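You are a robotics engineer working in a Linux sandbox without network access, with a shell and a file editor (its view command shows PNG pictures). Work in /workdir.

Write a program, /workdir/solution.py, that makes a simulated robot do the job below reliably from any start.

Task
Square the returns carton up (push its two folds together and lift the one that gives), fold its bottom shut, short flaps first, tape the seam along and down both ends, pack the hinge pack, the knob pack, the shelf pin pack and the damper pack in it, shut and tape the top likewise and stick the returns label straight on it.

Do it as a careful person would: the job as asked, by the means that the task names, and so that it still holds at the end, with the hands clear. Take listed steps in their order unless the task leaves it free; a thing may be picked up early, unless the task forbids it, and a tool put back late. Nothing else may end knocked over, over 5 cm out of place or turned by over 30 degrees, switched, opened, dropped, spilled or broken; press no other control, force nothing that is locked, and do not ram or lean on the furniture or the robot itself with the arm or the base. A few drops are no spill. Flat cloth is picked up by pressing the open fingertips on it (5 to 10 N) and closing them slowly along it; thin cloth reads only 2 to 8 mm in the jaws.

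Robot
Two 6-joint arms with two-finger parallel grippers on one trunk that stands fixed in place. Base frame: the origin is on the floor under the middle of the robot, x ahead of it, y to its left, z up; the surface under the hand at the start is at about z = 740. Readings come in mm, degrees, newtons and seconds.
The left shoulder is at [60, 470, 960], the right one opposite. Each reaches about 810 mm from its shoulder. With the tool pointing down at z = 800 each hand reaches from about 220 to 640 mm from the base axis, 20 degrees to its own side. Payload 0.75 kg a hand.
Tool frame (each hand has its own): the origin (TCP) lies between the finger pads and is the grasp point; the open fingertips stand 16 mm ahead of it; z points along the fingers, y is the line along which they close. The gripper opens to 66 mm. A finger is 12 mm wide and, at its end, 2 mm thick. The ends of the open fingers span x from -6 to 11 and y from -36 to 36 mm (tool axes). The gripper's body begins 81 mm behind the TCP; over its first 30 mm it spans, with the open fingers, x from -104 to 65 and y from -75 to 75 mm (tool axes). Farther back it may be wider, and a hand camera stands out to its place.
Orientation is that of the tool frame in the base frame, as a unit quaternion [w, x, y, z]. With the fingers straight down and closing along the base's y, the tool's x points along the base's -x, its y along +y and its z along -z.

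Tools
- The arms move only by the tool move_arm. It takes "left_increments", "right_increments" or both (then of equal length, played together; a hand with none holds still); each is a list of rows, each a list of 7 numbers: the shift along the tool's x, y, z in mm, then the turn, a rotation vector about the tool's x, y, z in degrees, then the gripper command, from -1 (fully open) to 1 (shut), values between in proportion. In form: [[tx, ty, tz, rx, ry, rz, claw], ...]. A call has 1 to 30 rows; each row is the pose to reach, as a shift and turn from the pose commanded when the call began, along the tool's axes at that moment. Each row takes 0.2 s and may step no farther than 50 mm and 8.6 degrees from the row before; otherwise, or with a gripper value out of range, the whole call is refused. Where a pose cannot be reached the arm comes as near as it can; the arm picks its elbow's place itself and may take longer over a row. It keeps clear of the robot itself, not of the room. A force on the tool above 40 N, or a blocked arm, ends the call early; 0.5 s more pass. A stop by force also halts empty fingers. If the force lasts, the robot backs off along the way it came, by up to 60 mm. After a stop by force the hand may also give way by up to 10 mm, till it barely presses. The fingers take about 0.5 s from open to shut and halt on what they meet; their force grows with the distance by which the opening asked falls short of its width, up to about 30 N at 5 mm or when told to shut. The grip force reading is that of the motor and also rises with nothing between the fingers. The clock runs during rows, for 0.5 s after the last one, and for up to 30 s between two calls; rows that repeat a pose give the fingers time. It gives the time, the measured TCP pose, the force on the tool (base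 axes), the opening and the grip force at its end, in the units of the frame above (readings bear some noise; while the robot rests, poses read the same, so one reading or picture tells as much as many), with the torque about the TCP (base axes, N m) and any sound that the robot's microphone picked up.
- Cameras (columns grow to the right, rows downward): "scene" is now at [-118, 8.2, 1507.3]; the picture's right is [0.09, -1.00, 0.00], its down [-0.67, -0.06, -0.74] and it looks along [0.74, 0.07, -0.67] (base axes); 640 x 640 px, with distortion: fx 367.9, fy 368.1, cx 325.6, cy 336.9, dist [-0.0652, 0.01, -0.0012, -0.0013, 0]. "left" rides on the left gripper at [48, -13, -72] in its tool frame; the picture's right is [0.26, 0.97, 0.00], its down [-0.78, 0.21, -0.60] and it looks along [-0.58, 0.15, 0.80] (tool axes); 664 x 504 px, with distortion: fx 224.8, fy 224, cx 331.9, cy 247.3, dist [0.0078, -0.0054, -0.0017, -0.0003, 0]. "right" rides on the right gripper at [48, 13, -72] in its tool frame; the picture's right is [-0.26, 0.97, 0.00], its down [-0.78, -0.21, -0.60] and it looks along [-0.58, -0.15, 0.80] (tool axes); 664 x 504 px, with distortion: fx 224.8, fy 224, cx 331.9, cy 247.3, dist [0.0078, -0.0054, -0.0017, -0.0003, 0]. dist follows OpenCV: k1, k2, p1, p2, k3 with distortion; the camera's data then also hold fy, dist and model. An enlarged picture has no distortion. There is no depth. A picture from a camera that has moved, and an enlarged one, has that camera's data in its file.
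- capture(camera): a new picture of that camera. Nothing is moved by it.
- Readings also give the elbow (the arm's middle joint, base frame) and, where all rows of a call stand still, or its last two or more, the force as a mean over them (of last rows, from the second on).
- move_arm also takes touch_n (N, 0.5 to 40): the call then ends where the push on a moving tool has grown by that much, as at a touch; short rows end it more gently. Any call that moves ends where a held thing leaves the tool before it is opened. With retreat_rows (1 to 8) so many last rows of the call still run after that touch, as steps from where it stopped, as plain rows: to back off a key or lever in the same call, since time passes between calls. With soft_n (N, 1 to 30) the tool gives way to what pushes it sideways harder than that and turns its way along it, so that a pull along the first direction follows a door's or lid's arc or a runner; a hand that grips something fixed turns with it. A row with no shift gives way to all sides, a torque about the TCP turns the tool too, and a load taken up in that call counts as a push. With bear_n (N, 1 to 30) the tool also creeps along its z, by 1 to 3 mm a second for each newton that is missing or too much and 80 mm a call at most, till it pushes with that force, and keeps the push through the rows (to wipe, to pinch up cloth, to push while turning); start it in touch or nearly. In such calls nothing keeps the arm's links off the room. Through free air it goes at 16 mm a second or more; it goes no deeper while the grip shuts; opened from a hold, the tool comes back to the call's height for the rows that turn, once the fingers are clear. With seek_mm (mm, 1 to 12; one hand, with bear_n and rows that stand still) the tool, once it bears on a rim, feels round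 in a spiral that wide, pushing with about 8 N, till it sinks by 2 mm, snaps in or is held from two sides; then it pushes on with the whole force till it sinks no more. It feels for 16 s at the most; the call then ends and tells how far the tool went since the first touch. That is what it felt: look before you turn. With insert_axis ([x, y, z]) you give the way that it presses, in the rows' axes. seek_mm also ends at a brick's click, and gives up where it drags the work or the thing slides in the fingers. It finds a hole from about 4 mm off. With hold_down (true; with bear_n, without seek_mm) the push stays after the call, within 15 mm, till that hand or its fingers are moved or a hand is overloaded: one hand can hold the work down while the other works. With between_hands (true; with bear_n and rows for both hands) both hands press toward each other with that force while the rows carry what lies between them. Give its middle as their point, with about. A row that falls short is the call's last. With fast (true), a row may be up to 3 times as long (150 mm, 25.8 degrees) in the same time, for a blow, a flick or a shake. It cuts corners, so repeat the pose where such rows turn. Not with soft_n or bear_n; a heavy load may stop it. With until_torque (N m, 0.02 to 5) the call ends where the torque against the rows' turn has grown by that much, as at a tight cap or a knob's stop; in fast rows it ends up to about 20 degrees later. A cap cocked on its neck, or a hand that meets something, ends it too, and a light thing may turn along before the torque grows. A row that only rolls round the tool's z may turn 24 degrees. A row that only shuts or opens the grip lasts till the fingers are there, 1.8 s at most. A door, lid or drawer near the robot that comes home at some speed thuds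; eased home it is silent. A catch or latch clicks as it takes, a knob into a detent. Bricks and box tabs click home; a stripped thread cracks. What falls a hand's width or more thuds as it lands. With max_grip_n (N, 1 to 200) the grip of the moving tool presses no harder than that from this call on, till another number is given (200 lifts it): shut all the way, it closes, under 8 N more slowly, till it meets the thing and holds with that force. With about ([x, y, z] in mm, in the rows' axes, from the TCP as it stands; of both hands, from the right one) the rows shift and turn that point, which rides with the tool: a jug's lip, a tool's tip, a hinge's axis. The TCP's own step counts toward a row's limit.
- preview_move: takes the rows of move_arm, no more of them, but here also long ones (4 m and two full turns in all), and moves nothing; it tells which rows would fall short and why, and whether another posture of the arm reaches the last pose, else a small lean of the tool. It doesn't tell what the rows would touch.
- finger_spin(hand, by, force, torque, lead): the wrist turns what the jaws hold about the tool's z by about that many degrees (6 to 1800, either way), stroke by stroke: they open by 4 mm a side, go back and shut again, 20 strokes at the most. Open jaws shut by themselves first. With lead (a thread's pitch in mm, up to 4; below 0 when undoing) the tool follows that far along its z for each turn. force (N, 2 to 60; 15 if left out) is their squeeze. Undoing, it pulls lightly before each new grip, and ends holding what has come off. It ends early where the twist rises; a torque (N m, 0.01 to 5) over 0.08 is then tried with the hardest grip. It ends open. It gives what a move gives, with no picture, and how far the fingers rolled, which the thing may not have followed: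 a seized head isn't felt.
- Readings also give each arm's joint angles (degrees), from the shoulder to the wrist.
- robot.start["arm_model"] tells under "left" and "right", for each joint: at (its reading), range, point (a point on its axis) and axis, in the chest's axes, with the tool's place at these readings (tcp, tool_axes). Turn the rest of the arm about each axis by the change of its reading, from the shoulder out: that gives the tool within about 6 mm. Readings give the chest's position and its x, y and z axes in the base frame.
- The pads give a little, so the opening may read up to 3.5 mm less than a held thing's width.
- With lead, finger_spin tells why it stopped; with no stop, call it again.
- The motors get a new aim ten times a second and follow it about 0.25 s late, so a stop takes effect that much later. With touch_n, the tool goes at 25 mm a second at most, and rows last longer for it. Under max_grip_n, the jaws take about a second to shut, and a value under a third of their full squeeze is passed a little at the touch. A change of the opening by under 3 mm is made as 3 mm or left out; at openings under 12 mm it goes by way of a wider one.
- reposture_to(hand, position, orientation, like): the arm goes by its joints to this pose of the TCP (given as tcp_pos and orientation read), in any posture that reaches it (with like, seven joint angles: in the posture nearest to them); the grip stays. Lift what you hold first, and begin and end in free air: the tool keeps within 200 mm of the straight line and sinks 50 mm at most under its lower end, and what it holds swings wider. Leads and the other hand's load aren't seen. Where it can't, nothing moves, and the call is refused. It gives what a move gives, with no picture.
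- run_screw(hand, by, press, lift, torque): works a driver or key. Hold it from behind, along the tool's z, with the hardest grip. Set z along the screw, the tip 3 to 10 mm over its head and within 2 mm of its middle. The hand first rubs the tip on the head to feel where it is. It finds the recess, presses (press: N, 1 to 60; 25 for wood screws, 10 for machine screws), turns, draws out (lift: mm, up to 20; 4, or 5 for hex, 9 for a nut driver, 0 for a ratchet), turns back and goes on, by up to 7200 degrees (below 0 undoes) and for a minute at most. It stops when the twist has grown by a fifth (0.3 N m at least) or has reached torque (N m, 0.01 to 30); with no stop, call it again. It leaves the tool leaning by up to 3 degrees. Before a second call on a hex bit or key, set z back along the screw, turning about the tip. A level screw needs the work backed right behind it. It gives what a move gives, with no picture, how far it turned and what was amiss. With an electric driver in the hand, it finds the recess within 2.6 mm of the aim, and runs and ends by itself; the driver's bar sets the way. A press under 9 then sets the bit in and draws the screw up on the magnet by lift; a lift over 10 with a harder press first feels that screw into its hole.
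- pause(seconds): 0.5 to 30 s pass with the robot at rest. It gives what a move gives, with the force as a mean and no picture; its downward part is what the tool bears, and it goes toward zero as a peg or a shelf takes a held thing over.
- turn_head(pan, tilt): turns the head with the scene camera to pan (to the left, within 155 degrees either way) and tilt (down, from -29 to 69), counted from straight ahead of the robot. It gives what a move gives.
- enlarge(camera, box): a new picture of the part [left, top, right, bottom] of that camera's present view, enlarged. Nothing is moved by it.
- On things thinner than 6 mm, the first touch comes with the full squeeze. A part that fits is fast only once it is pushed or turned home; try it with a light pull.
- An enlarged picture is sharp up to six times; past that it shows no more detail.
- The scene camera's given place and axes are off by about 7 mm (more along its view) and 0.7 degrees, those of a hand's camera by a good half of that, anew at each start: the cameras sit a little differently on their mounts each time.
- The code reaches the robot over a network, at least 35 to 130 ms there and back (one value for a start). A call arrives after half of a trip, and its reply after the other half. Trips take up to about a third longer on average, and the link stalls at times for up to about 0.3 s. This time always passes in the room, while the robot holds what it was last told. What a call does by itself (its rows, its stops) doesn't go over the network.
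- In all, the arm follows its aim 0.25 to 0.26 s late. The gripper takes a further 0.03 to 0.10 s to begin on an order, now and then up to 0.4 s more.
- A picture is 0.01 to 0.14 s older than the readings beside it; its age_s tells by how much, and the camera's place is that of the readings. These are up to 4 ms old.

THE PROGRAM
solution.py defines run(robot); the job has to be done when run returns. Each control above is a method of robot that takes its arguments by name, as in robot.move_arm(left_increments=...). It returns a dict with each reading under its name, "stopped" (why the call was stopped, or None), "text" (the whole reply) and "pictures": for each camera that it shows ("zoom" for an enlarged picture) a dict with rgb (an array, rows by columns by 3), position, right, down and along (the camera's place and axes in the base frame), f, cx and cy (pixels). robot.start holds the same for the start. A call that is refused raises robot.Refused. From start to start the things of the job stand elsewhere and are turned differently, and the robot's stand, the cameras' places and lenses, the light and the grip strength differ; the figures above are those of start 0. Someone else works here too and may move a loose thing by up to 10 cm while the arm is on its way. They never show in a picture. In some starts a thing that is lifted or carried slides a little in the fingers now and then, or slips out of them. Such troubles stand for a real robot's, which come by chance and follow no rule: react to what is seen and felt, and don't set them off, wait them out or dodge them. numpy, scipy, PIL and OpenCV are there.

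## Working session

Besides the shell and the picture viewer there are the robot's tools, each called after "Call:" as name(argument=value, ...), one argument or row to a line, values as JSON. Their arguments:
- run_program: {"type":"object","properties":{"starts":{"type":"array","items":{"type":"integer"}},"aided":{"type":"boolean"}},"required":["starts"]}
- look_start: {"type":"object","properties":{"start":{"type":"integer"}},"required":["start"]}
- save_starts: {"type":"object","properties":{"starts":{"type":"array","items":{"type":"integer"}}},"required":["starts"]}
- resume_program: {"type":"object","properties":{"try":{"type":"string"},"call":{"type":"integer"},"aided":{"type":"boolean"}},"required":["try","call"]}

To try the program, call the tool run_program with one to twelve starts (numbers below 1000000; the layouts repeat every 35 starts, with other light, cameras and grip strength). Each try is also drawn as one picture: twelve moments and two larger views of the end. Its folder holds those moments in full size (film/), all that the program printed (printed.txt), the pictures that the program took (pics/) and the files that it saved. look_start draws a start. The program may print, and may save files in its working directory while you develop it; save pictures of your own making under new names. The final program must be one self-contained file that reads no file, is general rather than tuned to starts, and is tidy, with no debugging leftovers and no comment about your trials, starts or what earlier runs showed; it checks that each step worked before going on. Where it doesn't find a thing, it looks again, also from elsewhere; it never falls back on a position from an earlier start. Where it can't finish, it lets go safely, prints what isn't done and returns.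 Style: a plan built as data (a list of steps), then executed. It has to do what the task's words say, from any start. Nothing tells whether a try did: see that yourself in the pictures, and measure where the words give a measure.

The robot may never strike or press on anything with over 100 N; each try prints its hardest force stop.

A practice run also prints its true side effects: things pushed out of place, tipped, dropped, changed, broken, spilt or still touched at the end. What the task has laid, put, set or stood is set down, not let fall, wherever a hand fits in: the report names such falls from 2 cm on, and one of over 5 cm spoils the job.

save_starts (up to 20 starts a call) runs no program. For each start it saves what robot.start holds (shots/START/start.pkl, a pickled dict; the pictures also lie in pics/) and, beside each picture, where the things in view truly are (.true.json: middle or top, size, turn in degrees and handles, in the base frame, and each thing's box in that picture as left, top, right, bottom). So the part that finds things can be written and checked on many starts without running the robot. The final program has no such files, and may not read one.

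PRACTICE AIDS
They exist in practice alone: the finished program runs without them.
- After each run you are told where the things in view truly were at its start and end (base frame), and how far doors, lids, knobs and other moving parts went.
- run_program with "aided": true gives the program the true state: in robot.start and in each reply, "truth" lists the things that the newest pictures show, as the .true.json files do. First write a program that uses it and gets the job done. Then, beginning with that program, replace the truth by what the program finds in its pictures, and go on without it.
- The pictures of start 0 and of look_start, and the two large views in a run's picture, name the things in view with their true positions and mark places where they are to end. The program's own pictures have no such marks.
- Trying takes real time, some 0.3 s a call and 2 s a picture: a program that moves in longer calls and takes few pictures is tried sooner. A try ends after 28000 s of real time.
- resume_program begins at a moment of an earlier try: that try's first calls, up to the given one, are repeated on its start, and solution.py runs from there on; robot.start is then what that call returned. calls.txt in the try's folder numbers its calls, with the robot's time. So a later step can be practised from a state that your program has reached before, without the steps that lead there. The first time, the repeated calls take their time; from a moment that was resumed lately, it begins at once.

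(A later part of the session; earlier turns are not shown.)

Call:
run_program(
  starts=[343,345,346,348,349,351,353,355,356,357,358,360],
)

```text
start 343: the program ran to its end; ended at 1172 s after 520 calls; force stops 0; side effects: none; picture: runs/125_start343/film.png
truly, at the start (base frame, mm): returns carton middle [381.0, -181.0, 742.0], turned -98.0 degrees; hinge pack middle [318.0, 40.0, 759.0], turned -96.0 degrees; returns carton inside top [337.0, -175.0, 828.0], turned -98.0 degrees; knob pack middle [310.0, 256.0, 758.0], turned -170.0 degrees; shelf pin pack middle [402.0, 102.0, 755.0], turned 119.0 degrees; damper pack middle [421.0, 275.0, 756.0], turned 84.0 degrees; returns label middle [545.0, 149.0, 815.0], turned -90.0 degrees; label feeder middle [571.0, 149.0, 777.0], turned -90.0 degrees; returns carton left bottom flap middle [297.0, -135.0, 749.0], turned to 0.0 degrees (shut 90.0, open 0.0); returns carton front bottom flap middle [288.0, -169.0, 742.0], turned to 0.0 degrees (shut 90.0, open 0.0); returns carton left wall middle [386.0, -146.0, 749.0], turned to 2.0 degrees (shut 90.0, open 0.0); returns carton left top flap middle [475.0, -158.0, 749.0], turned to 0.0 degrees (shut 90.0, open 0.0); returns carton back bottom flap middle [266.0, -337.0, 752.0], turned to 0.0 degrees (shut 90.0, open 0.0); returns carton front top flap middle [474.0, -194.0, 742.0], turned to 0.0 degrees (shut 90.0, open 0.0); returns carton back wall middle [359.0, -350.0, 752.0], turned to 178.0 degrees (shut 90.0, open 0.0); returns carton back top flap middle [452.0, -362.0, 752.0], turned to 0.0 degrees (shut 90.0, open 0.0)
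truly, at the end (base frame, mm): returns carton middle [441.0, -71.0, 792.0], turned -35.0 degrees; returns label middle [418.0, -110.0, 845.0], turned -124.0 degrees; red tape gun middle [426.0, -575.0, 769.0], turned 9.0 degrees; returns carton back top flap middle [371.0, -181.0, 843.0], turned to 90.2 degrees (shut 90.0, open 0.0); returns carton right top flap middle [457.0, -191.0, 839.0], turned to 90.0 degrees (shut 90.0, open 0.0); returns carton back wall middle [346.0, -217.0, 792.0], turned to 92.3 degrees (shut 90.0, open 0.0); returns carton right wall middle [493.0, -215.0, 792.0], turned to 87.7 degrees (shut 90.0, open 0.0)
truly, parts that move: returns carton left bottom flap turns from 90 (shut) to 0 (open) degrees: 0 at the start, 0 to 104.4 on the way, 89.7 at the end; returns carton front bottom flap turns from 90 (shut) to 0 (open) degrees: 0 at the start, -1.2 to 90.3 on the way, 90 at the end; returns carton left wall turns from 90 (shut) to 0 (open) degrees: 2 at the start, 2 to 117.8 on the way, 87.7 at the end; returns carton left top flap turns from 90 (shut) to 0 (open) degrees: 0 at the start, 0 to 104.3 on the way, 90 at the end; returns carton back bottom flap turns from 90 (shut) to 0 (open) degrees: 0 at the start, -1.4 to 90.3 on the way, 90 at the end; returns carton front top flap turns from 90 (shut) to 0 (open) degrees: 0 at the start, 0 to 90.3 on the way, 90.3 at the end; returns carton back wall turns from 90 (shut) to 0 (open) degrees: 178 at the start, 62.2 to 178 on the way, 92.3 at the end; returns carton back top flap turns from 90 (shut) to 0 (open) degrees: 0 at the start, -1.7 to 90.3 on the way, 90.2 at the end
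Done.

start 345: the program ran to its end; ended at 1145 s after 513 calls; force stops 0; side effects: none; picture: runs/125_start345/film.png
truly, at the start (base frame, mm): returns carton middle [368.0, -171.0, 742.0], turned -85.0 degrees; hinge pack middle [262.0, 49.0, 759.0], turned -95.0 degrees; returns carton inside top [323.0, -175.0, 828.0], turned -85.0 degrees; knob pack middle [352.0, 274.0, 758.0], turned -83.0 degrees; shelf pin pack middle [346.0, 58.0, 755.0], turned -92.0 degrees; damper pack middle [429.0, 166.0, 756.0], turned 87.0 degrees; returns label middle [539.0, 176.0, 815.0], turned -114.0 degrees; label feeder middle [563.0, 165.0, 777.0], turned -114.0 degrees; returns carton left bottom flap middle [275.0, -144.0, 749.0], turned to 0.0 degrees (shut 90.0, open 0.0); returns carton left wall middle [365.0, -136.0, 749.0], turned to 2.0 degrees (shut 90.0, open 0.0); returns carton front bottom flap middle [274.0, -179.0, 742.0], turned to 0.0 degrees (shut 90.0, open 0.0); returns carton left top flap middle [454.0, -129.0, 749.0], turned to 0.0 degrees (shut 90.0, open 0.0); returns carton front top flap middle [461.0, -164.0, 742.0], turned to 0.0 degrees (shut 90.0, open 0.0); returns carton back bottom flap middle [288.0, -348.0, 752.0], turned to 0.0 degrees (shut 90.0, open 0.0); returns carton back wall middle [382.0, -341.0, 752.0], turned to 178.0 degrees (shut 90.0, open 0.0); returns carton back top flap middle [475.0, -333.0, 752.0], turned to 0.0 degrees (shut 90.0, open 0.0)
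truly, at the end (base frame, mm): returns carton middle [423.0, -72.0, 792.0], turned -34.0 degrees; returns label middle [402.0, -112.0, 845.0], turned -123.0 degrees; red tape gun middle [425.0, -623.0, 769.0], turned 10.0 degrees; returns carton back top flap middle [356.0, -184.0, 843.0], turned to 90.1 degrees (shut 90.0, open 0.0); returns carton right top flap middle [442.0, -191.0, 839.0], turned to 90.0 degrees (shut 90.0, open 0.0); returns carton back wall middle [332.0, -220.0, 792.0], turned to 92.3 degrees (shut 90.0, open 0.0); returns carton right wall middle [479.0, -213.0, 792.0], turned to 87.7 degrees (shut 90.0, open 0.0)
truly, parts that move: returns carton left bottom flap turns from 90 (shut) to 0 (open) degrees: 0 at the start, 0 to 103.4 on the way, 89.7 at the end; returns carton left wall turns from 90 (shut) to 0 (open) degrees: 2 at the start, 2 to 117.6 on the way, 87.7 at the end; returns carton front bottom flap turns from 90 (shut) to 0 (open) degrees: 0 at the start, -1.5 to 90.3 on the way, 90 at the end; returns carton left top flap turns from 90 (shut) to 0 (open) degrees: 0 at the start, 0 to 104.4 on the way, 90 at the end; returns carton front top flap turns from 90 (shut) to 0 (open) degrees: 0 at the start, 0 to 90.3 on the way, 90.3 at the end; returns carton back bottom flap turns from 90 (shut) to 0 (open) degrees: 0 at the start, -1.5 to 90.3 on the way, 90 at the end; returns carton back wall turns from 90 (shut) to 0 (open) degrees: 178 at the start, 62.5 to 178 on the way, 92.3 at the end; returns carton back top flap turns from 90 (shut) to 0 (open) degrees: 0 at the start, -2.4 to 90.3 on the way, 90.1 at the end
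Done.

start 346: the program ran to its end; ended at 1229 s after 530 calls; force stops 0; side effects: none; picture: runs/125_start346/film.png
truly, at the start (base frame, mm): hinge pack middle [347.0, 21.0, 759.0], turned 30.0 degrees; returns carton inside top [424.0, -193.0, 828.0], turned -95.0 degrees; knob pack middle [339.0, 150.0, 758.0], turned -42.0 degrees; shelf pin pack middle [514.0, 6.0, 755.0], turned 106.0 degrees; damper pack middle [518.0, 191.0, 756.0], turned 31.0 degrees; returns label middle [595.0, 80.0, 815.0], turned -90.0 degrees; returns carton left bottom flap middle [382.0, -153.0, 749.0], turned to 0.0 degrees (shut 90.0, open 0.0); returns carton front bottom flap middle [375.0, -188.0, 742.0], turned to 0.0 degrees (shut 90.0, open 0.0); returns carton left wall middle [472.0, -162.0, 749.0], turned to 2.0 degrees (shut 90.0, open 0.0); returns carton back bottom flap middle [360.0, -357.0, 752.0], turned to 0.0 degrees (shut 90.0, open 0.0); returns carton back wall middle [453.0, -366.0, 752.0], turned to 178.0 degrees (shut 90.0, open 0.0); returns carton left top flap middle [561.0, -170.0, 749.0], turned to 0.0 degrees (shut 90.0, open 0.0); returns carton front top flap middle [562.0, -205.0, 742.0], turned to 0.0 degrees (shut 90.0, open 0.0); returns carton back top flap middle [546.0, -375.0, 752.0], turned to 0.0 degrees (shut 90.0, open 0.0)
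truly, at the end (base frame, mm): returns carton middle [446.0, -76.0, 792.0], turned -35.0 degrees; returns label middle [422.0, -116.0, 845.0], turned -124.0 degrees; returns carton back top flap middle [376.0, -186.0, 843.0], turned to 90.1 degrees (shut 90.0, open 0.0); returns carton right top flap middle [462.0, -195.0, 839.0], turned to 90.0 degrees (shut 90.0, open 0.0); red tape gun middle [467.0, -627.0, 769.0], turned 10.0 degrees; returns carton back wall middle [351.0, -222.0, 792.0], turned to 92.3 degrees (shut 90.0, open 0.0); returns carton right wall middle [498.0, -219.0, 792.0], turned to 87.7 degrees (shut 90.0, open 0.0)
truly, parts that move: returns carton left bottom flap turns from 90 (shut) to 0 (open) degrees: 0 at the start, 0 to 103.4 on the way, 89.7 at the end; returns carton front bottom flap turns from 90 (shut) to 0 (open) degrees: 0 at the start, -1.2 to 90.3 on the way, 90 at the end; returns carton left wall turns from 90 (shut) to 0 (open) degrees: 2 at the start, 2 to 117.4 on the way, 87.7 at the end; returns carton back bottom flap turns from 90 (shut) to 0 (open) degrees: 0 at the start, -1.1 to 90.3 on the way, 90 at the end; returns carton back wall turns from 90 (shut) to 0 (open) degrees: 178 at the start, 62.6 to 178 on the way, 92.3 at the end; returns carton left top flap turns from 90 (shut) to 0 (open) degrees: 0 at the start, 0 to 104.7 on the way, 90 at the end; returns carton front top flap turns from 90 (shut) to 0 (open) degrees: 0 at the start, -0.9 to 90.3 on the way, 90.3 at the end; returns carton back top flap turns from 90 (shut) to 0 (open) degrees: 0 at the start, -1.8 to 90.3 on the way, 90.1 at the end
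Done.

start 348: the program ran to its end; ended at 1214 s after 543 calls; force stops 0; side effects: none; picture: runs/125_start348/film.png
truly, at the start (base frame, mm): returns carton middle [403.0, -219.0, 742.0], turned -68.0 degrees; hinge pack middle [344.0, -33.0, 759.0], turned 173.0 degrees; returns carton inside top [362.0, -236.0, 828.0], turned -68.0 degrees; knob pack middle [329.0, 117.0, 758.0], turned 101.0 degrees; shelf pin pack middle [493.0, 2.0, 755.0], turned -88.0 degrees; damper pack middle [485.0, 171.0, 756.0], turned -42.0 degrees; returns label middle [597.0, 97.0, 815.0], turned -73.0 degrees; returns carton front bottom flap middle [316.0, -254.0, 742.0], turned to 0.0 degrees (shut 90.0, open 0.0); returns carton left bottom flap middle [307.0, -220.0, 749.0], turned to 0.0 degrees (shut 90.0, open 0.0); returns carton left wall middle [390.0, -186.0, 749.0], turned to 2.0 degrees (shut 90.0, open 0.0); returns carton back bottom flap middle [381.0, -411.0, 752.0], turned to 0.0 degrees (shut 90.0, open 0.0); returns carton back wall middle [468.0, -376.0, 752.0], turned to 178.0 degrees (shut 90.0, open 0.0); returns carton left top flap middle [473.0, -152.0, 749.0], turned to 0.0 degrees (shut 90.0, open 0.0); returns carton front top flap middle [490.0, -183.0, 742.0], turned to 0.0 degrees (shut 90.0, open 0.0); returns carton back top flap middle [555.0, -340.0, 752.0], turned to 0.0 degrees (shut 90.0, open 0.0); label feeder middle [622.0, 105.0, 777.0], turned -73.0 degrees
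truly, at the end (base frame, mm): returns carton middle [440.0, -62.0, 792.0], turned -34.0 degrees; returns label middle [419.0, -102.0, 845.0], turned -122.0 degrees; returns carton back top flap middle [373.0, -174.0, 843.0], turned to 90.2 degrees (shut 90.0, open 0.0); returns carton right top flap middle [459.0, -181.0, 839.0], turned to 90.0 degrees (shut 90.0, open 0.0); returns carton back wall middle [349.0, -210.0, 792.0], turned to 92.3 degrees (shut 90.0, open 0.0); red tape gun middle [482.0, -675.0, 769.0], turned 10.0 degrees; returns carton right wall middle [496.0, -204.0, 792.0], turned to 87.7 degrees (shut 90.0, open 0.0)
truly, parts that move: returns carton front bottom flap turns from 90 (shut) to 0 (open) degrees: 0 at the start, -1 to 90.3 on the way, 90 at the end; returns carton left bottom flap turns from 90 (shut) to 0 (open) degrees: 0 at the start, 0 to 103.4 on the way, 89.7 at the end; returns carton left wall turns from 90 (shut) to 0 (open) degrees: 2 at the start, 2 to 118.7 on the way, 87.7 at the end; returns carton back bottom flap turns from 90 (shut) to 0 (open) degrees: 0 at the start, -1.5 to 90.3 on the way, 90 at the end; returns carton back wall turns from 90 (shut) to 0 (open) degrees: 178 at the start, 61.3 to 178 on the way, 92.3 at the end; returns carton left top flap turns from 90 (shut) to 0 (open) degrees: 0 at the start, 0 to 104.5 on the way, 90 at the end; returns carton front top flap turns from 90 (shut) to 0 (open) degrees: 0 at the start, 0 to 90.3 on the way, 90.3 at the end; returns carton back top flap turns from 90 (shut) to 0 (open) degrees: 0 at the start, -1.5 to 90.3 on the way, 90.2 at the end
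Done.

start 349: the program ran to its end; ended at 1145 s after 520 calls; force stops 0; side effects: none; picture: runs/125_start349/film.png
truly, at the start (base frame, mm): returns carton middle [400.0, -165.0, 742.0], turned -90.0 degrees; hinge pack middle [295.0, 40.0, 759.0], turned -91.0 degrees; returns carton inside top [355.0, -165.0, 828.0], turned -90.0 degrees; knob pack middle [291.0, 195.0, 758.0], turned 118.0 degrees; shelf pin pack middle [383.0, 12.0, 755.0], turned 90.0 degrees; damper pack middle [412.0, 111.0, 756.0], turned -61.0 degrees; returns label middle [545.0, 80.0, 815.0], turned -90.0 degrees; returns carton left bottom flap middle [310.0, -130.0, 749.0], turned to 0.0 degrees (shut 90.0, open 0.0); returns carton front bottom flap middle [306.0, -165.0, 742.0], turned to 0.0 degrees (shut 90.0, open 0.0); returns carton left wall middle [400.0, -130.0, 749.0], turned to 2.0 degrees (shut 90.0, open 0.0); label feeder middle [571.0, 80.0, 777.0], turned -90.0 degrees; returns carton left top flap middle [490.0, -130.0, 749.0], turned to 0.0 degrees (shut 90.0, open 0.0); returns carton back bottom flap middle [306.0, -335.0, 752.0], turned to 0.0 degrees (shut 90.0, open 0.0); returns carton front top flap middle [494.0, -165.0, 742.0], turned to 0.0 degrees (shut 90.0, open 0.0); returns carton back wall middle [400.0, -335.0, 752.0], turned to 178.0 degrees (shut 90.0, open 0.0); returns carton back top flap middle [494.0, -335.0, 752.0], turned to 0.0 degrees (shut 90.0, open 0.0)
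truly, at the end (base frame, mm): returns carton middle [441.0, -67.0, 792.0], turned -35.0 degrees; returns label middle [417.0, -106.0, 845.0], turned -124.0 degrees; red tape gun middle [420.0, -626.0, 769.0], turned 10.0 degrees; returns carton back top flap middle [372.0, -178.0, 843.0], turned to 90.1 degrees (shut 90.0, open 0.0); returns carton right top flap middle [458.0, -186.0, 839.0], turned to 90.0 degrees (shut 90.0, open 0.0); returns carton back wall middle [347.0, -214.0, 792.0], turned to 92.2 degrees (shut 90.0, open 0.0); returns carton right wall middle [494.0, -210.0, 792.0], turned to 87.8 degrees (shut 90.0, open 0.0)
truly, parts that move: returns carton left bottom flap turns from 90 (shut) to 0 (open) degrees: 0 at the start, 0 to 103.4 on the way, 89.7 at the end; returns carton front bottom flap turns from 90 (shut) to 0 (open) degrees: 0 at the start, -1.3 to 90.3 on the way, 90 at the end; returns carton left wall turns from 90 (shut) to 0 (open) degrees: 2 at the start, 2 to 117.4 on the way, 87.8 at the end; returns carton left top flap turns from 90 (shut) to 0 (open) degrees: 0 at the start, 0 to 104.6 on the way, 90 at the end; returns carton back bottom flap turns from 90 (shut) to 0 (open) degrees: 0 at the start, -1.5 to 90.3 on the way, 90 at the end; returns carton front top flap turns from 90 (shut) to 0 (open) degrees: 0 at the start, 0 to 90.3 on the way, 90.3 at the end; returns carton back wall turns from 90 (shut) to 0 (open) degrees: 178 at the start, 62.6 to 178 on the way, 92.2 at the end; returns carton back top flap turns from 90 (shut) to 0 (open) degrees: 0 at the start, -1.6 to 90.3 on the way, 90.1 at the end
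Done.

start 351: the program ran to its end; ended at 1153 s after 522 calls; force stops 0; side effects: none; picture: runs/125_start351/film.png
truly, at the start (base frame, mm): returns carton middle [434.0, -149.0, 742.0], turned -85.0 degrees; hinge pack middle [349.0, 91.0, 759.0], turned -108.0 degrees; returns carton inside top [390.0, -152.0, 828.0], turned -85.0 degrees; knob pack middle [336.0, 215.0, 758.0], turned 22.0 degrees; shelf pin pack middle [470.0, 79.0, 755.0], turned 24.0 degrees; damper pack middle [534.0, 251.0, 756.0], turned 80.0 degrees; returns label middle [619.0, 118.0, 815.0], turned -98.0 degrees; returns carton left bottom flap middle [342.0, -121.0, 749.0], turned to 0.0 degrees (shut 90.0, open 0.0); returns carton front bottom flap middle [341.0, -156.0, 742.0], turned to 0.0 degrees (shut 90.0, open 0.0); returns carton left wall middle [432.0, -114.0, 749.0], turned to 2.0 degrees (shut 90.0, open 0.0); returns carton back bottom flap middle [355.0, -326.0, 752.0], turned to 0.0 degrees (shut 90.0, open 0.0); returns carton left top flap middle [521.0, -106.0, 749.0], turned to 0.0 degrees (shut 90.0, open 0.0); returns carton back wall middle [448.0, -318.0, 752.0], turned to 178.0 degrees (shut 90.0, open 0.0); returns carton front top flap middle [528.0, -141.0, 742.0], turned to 0.0 degrees (shut 90.0, open 0.0); returns carton back top flap middle [542.0, -310.0, 752.0], turned to 0.0 degrees (shut 90.0, open 0.0); label feeder middle [645.0, 114.0, 777.0], turned -98.0 degrees
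truly, at the end (base frame, mm): returns carton middle [447.0, -64.0, 792.0], turned -35.0 degrees; returns label middle [423.0, -104.0, 845.0], turned -124.0 degrees; red tape gun middle [467.0, -578.0, 769.0], turned 10.0 degrees; returns carton back top flap middle [376.0, -174.0, 843.0], turned to 90.1 degrees (shut 90.0, open 0.0); returns carton right top flap middle [462.0, -184.0, 839.0], turned to 90.0 degrees (shut 90.0, open 0.0); returns carton back wall middle [351.0, -210.0, 792.0], turned to 92.3 degrees (shut 90.0, open 0.0); returns carton right wall middle [498.0, -208.0, 792.0], turned to 87.7 degrees (shut 90.0, open 0.0)
truly, parts that move: returns carton left bottom flap turns from 90 (shut) to 0 (open) degrees: 0 at the start, 0 to 103.7 on the way, 89.7 at the end; returns carton front bottom flap turns from 90 (shut) to 0 (open) degrees: 0 at the start, -1 to 90.3 on the way, 90 at the end; returns carton left wall turns from 90 (shut) to 0 (open) degrees: 2 at the start, 2 to 117.8 on the way, 87.7 at the end; returns carton back bottom flap turns from 90 (shut) to 0 (open) degrees: 0 at the start, -0.9 to 90.3 on the way, 90 at the end; returns carton left top flap turns from 90 (shut) to 0 (open) degrees: 0 at the start, 0 to 104.3 on the way, 90 at the end; returns carton back wall turns from 90 (shut) to 0 (open) degrees: 178 at the start, 62.2 to 178 on the way, 92.3 at the end; returns carton front top flap turns from 90 (shut) to 0 (open) degrees: 0 at the start, 0 to 90.3 on the way, 90.3 at the end; returns carton back top flap turns from 90 (shut) to 0 (open) degrees: 0 at the start, -0.7 to 90.3 on the way, 90.1 at the end
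Done.

start 353: the program ran to its end; ended at 1208 s after 555 calls; force stops 0; side effects: none; picture: runs/125_start353/film.png
truly, at the start (base frame, mm): returns carton middle [359.0, -182.0, 742.0], turned -79.0 degrees; hinge pack middle [302.0, 74.0, 759.0], turned 171.0 degrees; returns carton inside top [316.0, -190.0, 828.0], turned -79.0 degrees; knob pack middle [288.0, 230.0, 758.0], turned -104.0 degrees; shelf pin pack middle [472.0, 35.0, 755.0], turned -146.0 degrees; damper pack middle [421.0, 130.0, 756.0], turned -74.0 degrees; returns label middle [547.0, 151.0, 815.0], turned -85.0 degrees; returns carton back wall middle [391.0, -349.0, 752.0], turned to 178.0 degrees (shut 90.0, open 0.0); returns carton left wall middle [353.0, -148.0, 749.0], turned to 2.0 degrees (shut 90.0, open 0.0); returns carton back top flap middle [483.0, -331.0, 752.0], turned to 0.0 degrees (shut 90.0, open 0.0); returns carton front top flap middle [451.0, -164.0, 742.0], turned to 0.0 degrees (shut 90.0, open 0.0); returns carton back bottom flap middle [299.0, -367.0, 752.0], turned to 0.0 degrees (shut 90.0, open 0.0); returns carton left top flap middle [441.0, -131.0, 749.0], turned to 0.0 degrees (shut 90.0, open 0.0); returns carton front bottom flap middle [267.0, -200.0, 742.0], turned to 0.0 degrees (shut 90.0, open 0.0); returns carton left bottom flap middle [264.0, -164.0, 749.0], turned to 0.0 degrees (shut 90.0, open 0.0); label feeder middle [573.0, 153.0, 777.0], turned -85.0 degrees
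truly, at the end (base frame, mm): returns carton middle [442.0, -73.0, 792.0], turned -35.0 degrees; returns label middle [419.0, -111.0, 845.0], turned -124.0 degrees; red tape gun middle [416.0, -627.0, 769.0], turned 10.0 degrees; returns carton back top flap middle [372.0, -184.0, 843.0], turned to 90.1 degrees (shut 90.0, open 0.0); returns carton right top flap middle [458.0, -193.0, 839.0], turned to 90.0 degrees (shut 90.0, open 0.0); returns carton back wall middle [347.0, -219.0, 792.0], turned to 92.3 degrees (shut 90.0, open 0.0); returns carton right wall middle [494.0, -216.0, 792.0], turned to 87.7 degrees (shut 90.0, open 0.0)
truly, parts that move: returns carton back wall turns from 90 (shut) to 0 (open) degrees: 178 at the start, 61.4 to 178 on the way, 92.3 at the end; returns carton left wall turns from 90 (shut) to 0 (open) degrees: 2 at the start, 2 to 118.6 on the way, 87.7 at the end; returns carton back top flap turns from 90 (shut) to 0 (open) degrees: 0 at the start, -1.4 to 90.3 on the way, 90.1 at the end; returns carton front top flap turns from 90 (shut) to 0 (open) degrees: 0 at the start, 0 to 90.3 on the way, 90.3 at the end; returns carton back bottom flap turns from 90 (shut) to 0 (open) degrees: 0 at the start, -1.2 to 90.3 on the way, 90 at the end; returns carton left top flap turns from 90 (shut) to 0 (open) degrees: 0 at the start, 0 to 104.2 on the way, 90 at the end; returns carton front bottom flap turns from 90 (shut) to 0 (open) degrees: 0 at the start, -1.3 to 90.3 on the way, 90 at the end; returns carton left bottom flap turns from 90 (shut) to 0 (open) degrees: 0 at the start, 0 to 103.6 on the way, 89.7 at the end
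make room for the carton: the shelf pin pack has been moved
Done.

start 355: the program ran to its end; ended at 1266 s after 575 calls; force stops 0; side effects: none; picture: runs/125_start355/film.png
truly, at the start (base frame, mm): returns carton middle [417.0, -259.0, 742.0], turned -61.0 degrees; hinge pack middle [401.0, -61.0, 759.0], turned -106.0 degrees; returns carton inside top [378.0, -280.0, 828.0], turned -61.0 degrees; knob pack middle [385.0, 107.0, 758.0], turned 51.0 degrees; shelf pin pack middle [579.0, -103.0, 755.0], turned -94.0 degrees; damper pack middle [585.0, -16.0, 756.0], turned -90.0 degrees; returns label middle [665.0, -127.0, 815.0], turned -84.0 degrees; returns carton left bottom flap middle [321.0, -271.0, 749.0], turned to 0.0 degrees (shut 90.0, open 0.0); returns carton front bottom flap middle [335.0, -304.0, 742.0], turned to 0.0 degrees (shut 90.0, open 0.0); returns carton left wall middle [400.0, -228.0, 749.0], turned to 2.0 degrees (shut 90.0, open 0.0); returns carton back bottom flap middle [417.0, -453.0, 752.0], turned to 0.0 degrees (shut 90.0, open 0.0); returns carton left top flap middle [479.0, -185.0, 749.0], turned to 0.0 degrees (shut 90.0, open 0.0); returns carton back wall middle [499.0, -408.0, 752.0], turned to 178.0 degrees (shut 90.0, open 0.0); returns carton front top flap middle [499.0, -214.0, 742.0], turned to 0.0 degrees (shut 90.0, open 0.0); returns carton back top flap middle [581.0, -362.0, 752.0], turned to 0.0 degrees (shut 90.0, open 0.0); label feeder middle [690.0, -124.0, 777.0], turned -84.0 degrees
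truly, at the end (base frame, mm): returns carton middle [465.0, -29.0, 792.0], turned -87.0 degrees; returns label middle [422.0, -42.0, 845.0], turned 1.0 degrees; red tape gun middle [469.0, -726.0, 769.0], turned 10.0 degrees
truly, parts that move: returns carton left bottom flap turns from 90 (shut) to 0 (open) degrees: 0 at the start, 0 to 104.7 on the way, 89.7 at the end; returns carton front bottom flap turns from 90 (shut) to 0 (open) degrees: 0 at the start, -0.5 to 90.3 on the way, 90 at the end; returns carton left wall turns from 90 (shut) to 0 (open) degrees: 2 at the start, 2 to 119.1 on the way, 87.8 at the end; returns carton back bottom flap turns from 90 (shut) to 0 (open) degrees: 0 at the start, -0.7 to 90.3 on the way, 90 at the end; returns carton left top flap turns from 90 (shut) to 0 (open) degrees: 0 at the start, 0 to 104.4 on the way, 90 at the end; returns carton back wall turns from 90 (shut) to 0 (open) degrees: 178 at the start, 60.9 to 178 on the way, 92.2 at the end; returns carton front top flap turns from 90 (shut) to 0 (open) degrees: 0 at the start, 0 to 90.3 on the way, 90.3 at the end; returns carton back top flap turns from 90 (shut) to 0 (open) degrees: 0 at the start, -2.4 to 90.3 on the way, 90.1 at the end
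Done.

start 356: the program ran to its end; ended at 1152 s after 506 calls; force stops 0; side effects: none; picture: runs/125_start356/film.png
truly, at the start (base frame, mm): returns carton middle [411.0, -110.0, 742.0], turned -86.0 degrees; hinge pack middle [348.0, 120.0, 759.0], turned 22.0 degrees; returns carton inside top [367.0, -114.0, 828.0], turned -86.0 degrees; knob pack middle [330.0, 363.0, 758.0], turned -113.0 degrees; shelf pin pack middle [447.0, 108.0, 755.0], turned -79.0 degrees; damper pack middle [381.0, 261.0, 756.0], turned 89.0 degrees; returns label middle [553.0, 204.0, 815.0], turned -101.0 degrees; returns carton left bottom flap middle [319.0, -82.0, 749.0], turned to 0.0 degrees (shut 90.0, open 0.0); returns carton front bottom flap middle [318.0, -117.0, 742.0], turned to 0.0 degrees (shut 90.0, open 0.0); label feeder middle [578.0, 199.0, 777.0], turned -101.0 degrees; returns carton left wall middle [409.0, -75.0, 749.0], turned to 2.0 degrees (shut 90.0, open 0.0); returns carton back bottom flap middle [331.0, -287.0, 752.0], turned to 0.0 degrees (shut 90.0, open 0.0); returns carton back wall middle [424.0, -280.0, 752.0], turned to 178.0 degrees (shut 90.0, open 0.0); returns carton left top flap middle [498.0, -68.0, 749.0], turned to 0.0 degrees (shut 90.0, open 0.0); returns carton front top flap middle [505.0, -103.0, 742.0], turned to 0.0 degrees (shut 90.0, open 0.0); returns carton back top flap middle [518.0, -272.0, 752.0], turned to 0.0 degrees (shut 90.0, open 0.0)
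truly, at the end (base frame, mm): returns carton middle [447.0, -66.0, 792.0], turned -34.0 degrees; returns label middle [423.0, -105.0, 845.0], turned -124.0 degrees; red tape gun middle [467.0, -527.0, 769.0], turned 11.0 degrees; returns carton back top flap middle [380.0, -178.0, 843.0], turned to 90.2 degrees (shut 90.0, open 0.0); returns carton right top flap middle [467.0, -185.0, 839.0], turned to 90.0 degrees (shut 90.0, open 0.0); returns carton back wall middle [356.0, -214.0, 792.0], turned to 92.3 degrees (shut 90.0, open 0.0); returns carton right wall middle [503.0, -208.0, 792.0], turned to 87.7 degrees (shut 90.0, open 0.0)
truly, parts that move: returns carton left bottom flap turns from 90 (shut) to 0 (open) degrees: 0 at the start, 0 to 104.4 on the way, 89.7 at the end; returns carton front bottom flap turns from 90 (shut) to 0 (open) degrees: 0 at the start, -1.4 to 90.3 on the way, 90 at the end; returns carton left wall turns from 90 (shut) to 0 (open) degrees: 2 at the start, 2 to 120.2 on the way, 87.7 at the end; returns carton back bottom flap turns from 90 (shut) to 0 (open) degrees: 0 at the start, -1.5 to 90.3 on the way, 90 at the end; returns carton back wall turns from 90 (shut) to 0 (open) degrees: 178 at the start, 59.8 to 178 on the way, 92.3 at the end; returns carton left top flap turns from 90 (shut) to 0 (open) degrees: 0 at the start, 0 to 104.4 on the way, 90 at the end; returns carton front top flap turns from 90 (shut) to 0 (open) degrees: 0 at the start, 0 to 90.3 on the way, 90.3 at the end; returns carton back top flap turns from 90 (shut) to 0 (open) degrees: 0 at the start, -1.4 to 90.3 on the way, 90.2 at the end
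fold the far long flap of the top over them: a move ended early (stopped in row 10 (left hand): the held thing left the tool; the commanded pose is now the measured one)
Done.

start 357: the program ran to its end; ended at 1208 s after 548 calls; force stops 0; side effects: none; picture: runs/125_start357/film.png
truly, at the start (base frame, mm): hinge pack middle [329.0, -5.0, 759.0], turned 177.0 degrees; returns carton inside top [475.0, -270.0, 828.0], turned -101.0 degrees; knob pack middle [449.0, 57.0, 758.0], turned 53.0 degrees; shelf pin pack middle [630.0, -104.0, 755.0], turned -97.0 degrees; damper pack middle [467.0, 166.0, 756.0], turned -93.0 degrees; returns label middle [595.0, 30.0, 815.0], turned -90.0 degrees; returns carton left bottom flap middle [437.0, -227.0, 749.0], turned to 0.0 degrees (shut 90.0, open 0.0); returns carton front bottom flap middle [427.0, -261.0, 742.0], turned to 0.0 degrees (shut 90.0, open 0.0); returns carton left wall middle [526.0, -244.0, 749.0], turned to 2.0 degrees (shut 90.0, open 0.0); returns carton back bottom flap middle [396.0, -428.0, 752.0], turned to 0.0 degrees (shut 90.0, open 0.0); returns carton back wall middle [488.0, -445.0, 752.0], turned to 178.0 degrees (shut 90.0, open 0.0); returns carton left top flap middle [614.0, -260.0, 749.0], turned to 0.0 degrees (shut 90.0, open 0.0); returns carton front top flap middle [612.0, -295.0, 742.0], turned to 0.0 degrees (shut 90.0, open 0.0); returns carton back top flap middle [581.0, -462.0, 752.0], turned to 0.0 degrees (shut 90.0, open 0.0); label feeder middle [621.0, 30.0, 777.0], turned -90.0 degrees
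truly, at the end (base frame, mm): returns carton middle [444.0, -67.0, 792.0], turned -34.0 degrees; returns label middle [422.0, -106.0, 845.0], turned -123.0 degrees; returns carton back top flap middle [376.0, -179.0, 843.0], turned to 90.2 degrees (shut 90.0, open 0.0); returns carton right top flap middle [462.0, -187.0, 839.0], turned to 90.0 degrees (shut 90.0, open 0.0); returns carton back wall middle [351.0, -215.0, 792.0], turned to 92.2 degrees (shut 90.0, open 0.0); red tape gun middle [465.0, -677.0, 769.0], turned 10.0 degrees; returns carton right wall middle [498.0, -210.0, 792.0], turned to 87.8 degrees (shut 90.0, open 0.0)
truly, parts that move: returns carton left bottom flap turns from 90 (shut) to 0 (open) degrees: 0 at the start, 0 to 104.8 on the way, 89.7 at the end; returns carton front bottom flap turns from 90 (shut) to 0 (open) degrees: 0 at the start, -1.5 to 90.3 on the way, 90 at the end; returns carton left wall turns from 90 (shut) to 0 (open) degrees: 2 at the start, 2 to 117.7 on the way, 87.8 at the end; returns carton back bottom flap turns from 90 (shut) to 0 (open) degrees: 0 at the start, -1.5 to 90.3 on the way, 90 at the end; returns carton back wall turns from 90 (shut) to 0 (open) degrees: 178 at the start, 62.3 to 178 on the way, 92.2 at the end; returns carton left top flap turns from 90 (shut) to 0 (open) degrees: 0 at the start, 0 to 104.1 on the way, 90 at the end; returns carton front top flap turns from 90 (shut) to 0 (open) degrees: 0 at the start, 0 to 90.3 on the way, 90.3 at the end; returns carton back top flap turns from 90 (shut) to 0 (open) degrees: 0 at the start, -2.7 to 90.3 on the way, 90.2 at the end
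Done.

start 358: the program ran to its end; ended at 1339 s after 610 calls; force stops 1, the hardest at 40 N; side effects: none; picture: runs/125_start358/film.png
truly, at the start (base frame, mm): returns carton middle [487.0, -149.0, 742.0], turned -87.0 degrees; hinge pack middle [317.0, 81.0, 759.0], turned -83.0 degrees; returns carton inside top [443.0, -151.0, 828.0], turned -87.0 degrees; knob pack middle [522.0, 242.0, 758.0], turned -86.0 degrees; shelf pin pack middle [512.0, 63.0, 755.0], turned -154.0 degrees; damper pack middle [398.0, 224.0, 756.0], turned -142.0 degrees; returns label middle [632.0, 89.0, 815.0], turned -78.0 degrees; returns carton back bottom flap middle [401.0, -323.0, 752.0], turned to 0.0 degrees (shut 90.0, open 0.0); returns carton back wall middle [495.0, -318.0, 752.0], turned to 178.0 degrees (shut 90.0, open 0.0); returns carton front bottom flap middle [393.0, -153.0, 742.0], turned to 0.0 degrees (shut 90.0, open 0.0); returns carton back top flap middle [589.0, -314.0, 752.0], turned to 0.0 degrees (shut 90.0, open 0.0); returns carton left bottom flap middle [396.0, -118.0, 749.0], turned to 0.0 degrees (shut 90.0, open 0.0); returns carton left wall middle [485.0, -114.0, 749.0], turned to 2.0 degrees (shut 90.0, open 0.0); returns carton front top flap middle [581.0, -145.0, 742.0], turned to 0.0 degrees (shut 90.0, open 0.0); returns carton left top flap middle [575.0, -110.0, 749.0], turned to 0.0 degrees (shut 90.0, open 0.0); red tape gun middle [474.0, -576.0, 769.0], turned 10.0 degrees
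truly, at the end (base frame, mm): returns carton middle [447.0, -70.0, 792.0], turned -34.0 degrees; returns label middle [425.0, -109.0, 845.0], turned -123.0 degrees; red tape gun middle [476.0, -573.0, 769.0], turned 10.0 degrees; returns carton back top flap middle [378.0, -182.0, 843.0], turned to 90.1 degrees (shut 90.0, open 0.0); returns carton right top flap middle [464.0, -190.0, 839.0], turned to 90.0 degrees (shut 90.0, open 0.0); returns carton back wall middle [354.0, -217.0, 792.0], turned to 92.3 degrees (shut 90.0, open 0.0); returns carton right wall middle [501.0, -213.0, 792.0], turned to 87.7 degrees (shut 90.0, open 0.0)
truly, parts that move: returns carton back bottom flap turns from 90 (shut) to 0 (open) degrees: 0 at the start, -0.9 to 90.3 on the way, 90 at the end; returns carton back wall turns from 90 (shut) to 0 (open) degrees: 178 at the start, 61.7 to 178 on the way, 92.3 at the end; returns carton front bottom flap turns from 90 (shut) to 0 (open) degrees: 0 at the start, -1 to 90.3 on the way, 90 at the end; returns carton back top flap turns from 90 (shut) to 0 (open) degrees: 0 at the start, -3.3 to 90.3 on the way, 90.1 at the end; returns carton left bottom flap turns from 90 (shut) to 0 (open) degrees: 0 at the start, 0 to 103.3 on the way, 89.7 at the end; returns carton left wall turns from 90 (shut) to 0 (open) degrees: 2 at the start, 2 to 118.3 on the way, 87.7 at the end; returns carton front top flap turns from 90 (shut) to 0 (open) degrees: 0 at the start, 0 to 90.3 on the way, 90.3 at the end; returns carton left top flap turns from 90 (shut) to 0 (open) degrees: 0 at the start, 0 to 104.5 on the way, 90 at the end
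make room for the carton: a move ended early (stopped in row 6 (left hand): the force on the tool passed its limit at 40 N (the readings are from after the stop); the commanded pose is now the measured one)
pack the hinge pack: a move ended early (stopped in row 5 (left hand): the held thing left the tool; the commanded pose is now the measured one)
pack the hinge pack: a move ended early (stopped in row 5 (left hand): the held thing left the tool; the commanded pose is now the measured one)
Done.

start 360: the program ran to its end; ended at 1226 s after 538 calls; force stops 0; side effects: none; picture: runs/125_start360/film.png
truly, at the start (base frame, mm): returns carton middle [428.0, -266.0, 742.0], turned -92.0 degrees; hinge pack middle [339.0, 67.0, 759.0], turned 68.0 degrees; returns carton inside top [383.0, -264.0, 828.0], turned -92.0 degrees; knob pack middle [457.0, 52.0, 758.0], turned -38.0 degrees; shelf pin pack middle [464.0, -65.0, 755.0], turned -96.0 degrees; damper pack middle [366.0, 195.0, 756.0], turned -137.0 degrees; returns label middle [586.0, 58.0, 815.0], turned -106.0 degrees; returns carton left bottom flap middle [339.0, -227.0, 749.0], turned to 0.0 degrees (shut 90.0, open 0.0); returns carton front bottom flap middle [334.0, -262.0, 742.0], turned to 0.0 degrees (shut 90.0, open 0.0); returns carton left wall middle [429.0, -231.0, 749.0], turned to 2.0 degrees (shut 90.0, open 0.0); returns carton left top flap middle [519.0, -234.0, 749.0], turned to 0.0 degrees (shut 90.0, open 0.0); label feeder middle [611.0, 51.0, 777.0], turned -106.0 degrees; returns carton front top flap middle [522.0, -269.0, 742.0], turned to 0.0 degrees (shut 90.0, open 0.0); returns carton back bottom flap middle [327.0, -432.0, 752.0],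 turned to 0.0 degrees (shut 90.0, open 0.0); returns carton back wall middle [421.0, -436.0, 752.0], turned to 178.0 degrees (shut 90.0, open 0.0); returns carton back top flap middle [515.0, -439.0, 752.0], turned to 0.0 degrees (shut 90.0, open 0.0)
truly, at the end (base frame, mm): returns carton middle [446.0, -73.0, 792.0], turned -34.0 degrees; returns label middle [423.0, -113.0, 845.0], turned -125.0 degrees; returns carton back top flap middle [378.0, -185.0, 843.0], turned to 90.1 degrees (shut 90.0, open 0.0); returns carton right top flap middle [464.0, -192.0, 839.0], turned to 90.0 degrees (shut 90.0, open 0.0); returns carton back wall middle [353.0, -220.0, 792.0], turned to 92.3 degrees (shut 90.0, open 0.0); red tape gun middle [471.0, -677.0, 769.0], turned 10.0 degrees; returns carton right wall middle [500.0, -215.0, 792.0], turned to 87.7 degrees (shut 90.0, open 0.0)
truly, parts that move: returns carton left bottom flap turns from 90 (shut) to 0 (open) degrees: 0 at the start, 0 to 105 on the way, 89.7 at the end; returns carton front bottom flap turns from 90 (shut) to 0 (open) degrees: 0 at the start, -0.1 to 90.3 on the way, 90 at the end; returns carton left wall turns from 90 (shut) to 0 (open) degrees: 2 at the start, 2 to 119.1 on the way, 87.7 at the end; returns carton left top flap turns from 90 (shut) to 0 (open) degrees: 0 at the start, 0 to 104.1 on the way, 90 at the end; returns carton front top flap turns from 90 (shut) to 0 (open) degrees: 0 at the start, 0 to 90.3 on the way, 90.3 at the end; returns carton back bottom flap turns from 90 (shut) to 0 (open) degrees: 0 at the start, -0.2 to 90.3 on the way, 90 at the end; returns carton back wall turns from 90 (shut) to 0 (open) degrees: 178 at the start, 60.9 to 178 on the way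, 92.3 at the end; returns carton back top flap turns from 90 (shut) to 0 (open) degrees: 0 at the start, -1.9 to 90.3 on the way, 90.1 at the end
fold the far long flap of the top over them: a move ended early (stopped in row 10 (left hand): the held thing left the tool; the commanded pose is now the measured one)
Done.
```

```bash
cd /workdir && cp solution.py old/solution_125.py && cp -r prog old/prog_125 && cat ends.py hidden.py && python3 ends.py 125 && cp my/m.png my/ends125.png && python3 hidden.py 125 && cp my/m.png my/hidden125.png
```

```text
"""ends.py RUN: the last enlarged picture of each try, side by side"""
import sys,glob,cv2,numpy as np
ims=[]
for d in sorted(glob.glob(f'/workdir/runs/{int(sys.argv[1]):03d}_*'),key=lambda d:int(d.split('start')[1])):
    f=sorted(glob.glob(d+'/pics/*_zoom.png'),key=lambda f:int(f.split('/')[-1].split('_')[0]))[-1]
    im=cv2.imread(f); h=im.shape[0]; im=cv2.resize(im[h//5:-h//5,h//5:-h//5],(300,300),interpolation=cv2.INTER_AREA)
    cv2.putText(im,d.split('start')[1],(4,20),0,.7,(0,255,255),2); ims.append(im)
ims+=[ims[0]*0]*(-len(ims)%4)
cv2.imwrite('/workdir/my/m.png',np.vstack([np.hstack(ims[k:k+4]) for k in range(0,len(ims),4)]))
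"""hidden.py RUN: per try: bottom taped, its far end, packs inside, top's far end -> my/m.png"""
import sys,glob,cv2,json,numpy as np
rows=[]
for d in sorted(glob.glob(f'/workdir/runs/{int(sys.argv[1]):03d}_*'),key=lambda d:int(d.split('start')[1])):
    fs=sorted(glob.glob(d+'/pics/*.png'),key=lambda f:int(f.split('/')[-1].split('_')[0])); J=[json.load(open(f[:-4]+'.json')) for f in fs]
    inside=[k for k,(f,j) in enumerate(zip(fs,J)) if 'left' in f and abs(j['position'][0]-380)<70 and 0<j['position'][1]<130 and 985<j['position'][2]<1050 and j['along'][1]<-.5 or 'left' in f and abs(j['position'][0]-380)<70 and -90<j['position'][1]<40 and 1050<j['position'][2]<1100 and j['along'][2]<-.93]
    far=[k for k,(f,j) in enumerate(zip(fs,J)) if 'right' in f and 'zoom' in fs[k-1] and j['position'][0]>520 and -400<j['position'][1]<-270 and j['along'][0]<-.2]
    if not inside: continue
    a=[k for k in far if k<inside[-1]][-1]; ims=[]
    for k in (a-1,a,inside[-1],far[-1]):
        im=cv2.imread(fs[k]); h,w=im.shape[:2]
        im=im[h//6:-h//6,h//6:-h//6] if 'zoom' in fs[k] else im[:400,w//2-200:w//2+200]
        ims.append(cv2.resize(im,(190,190),interpolation=cv2.INTER_AREA))
    cv2.putText(ims[0],d.split('start')[1],(4,20),0,.7,(0,255,255),2); rows.append(np.hstack(ims))
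rows+=[rows[0]*0]*(len(rows)%2)
cv2.imwrite('/workdir/my/m.png',np.vstack([np.hstack(rows[k:k+2]) for k in range(0,len(rows),2)]))
```

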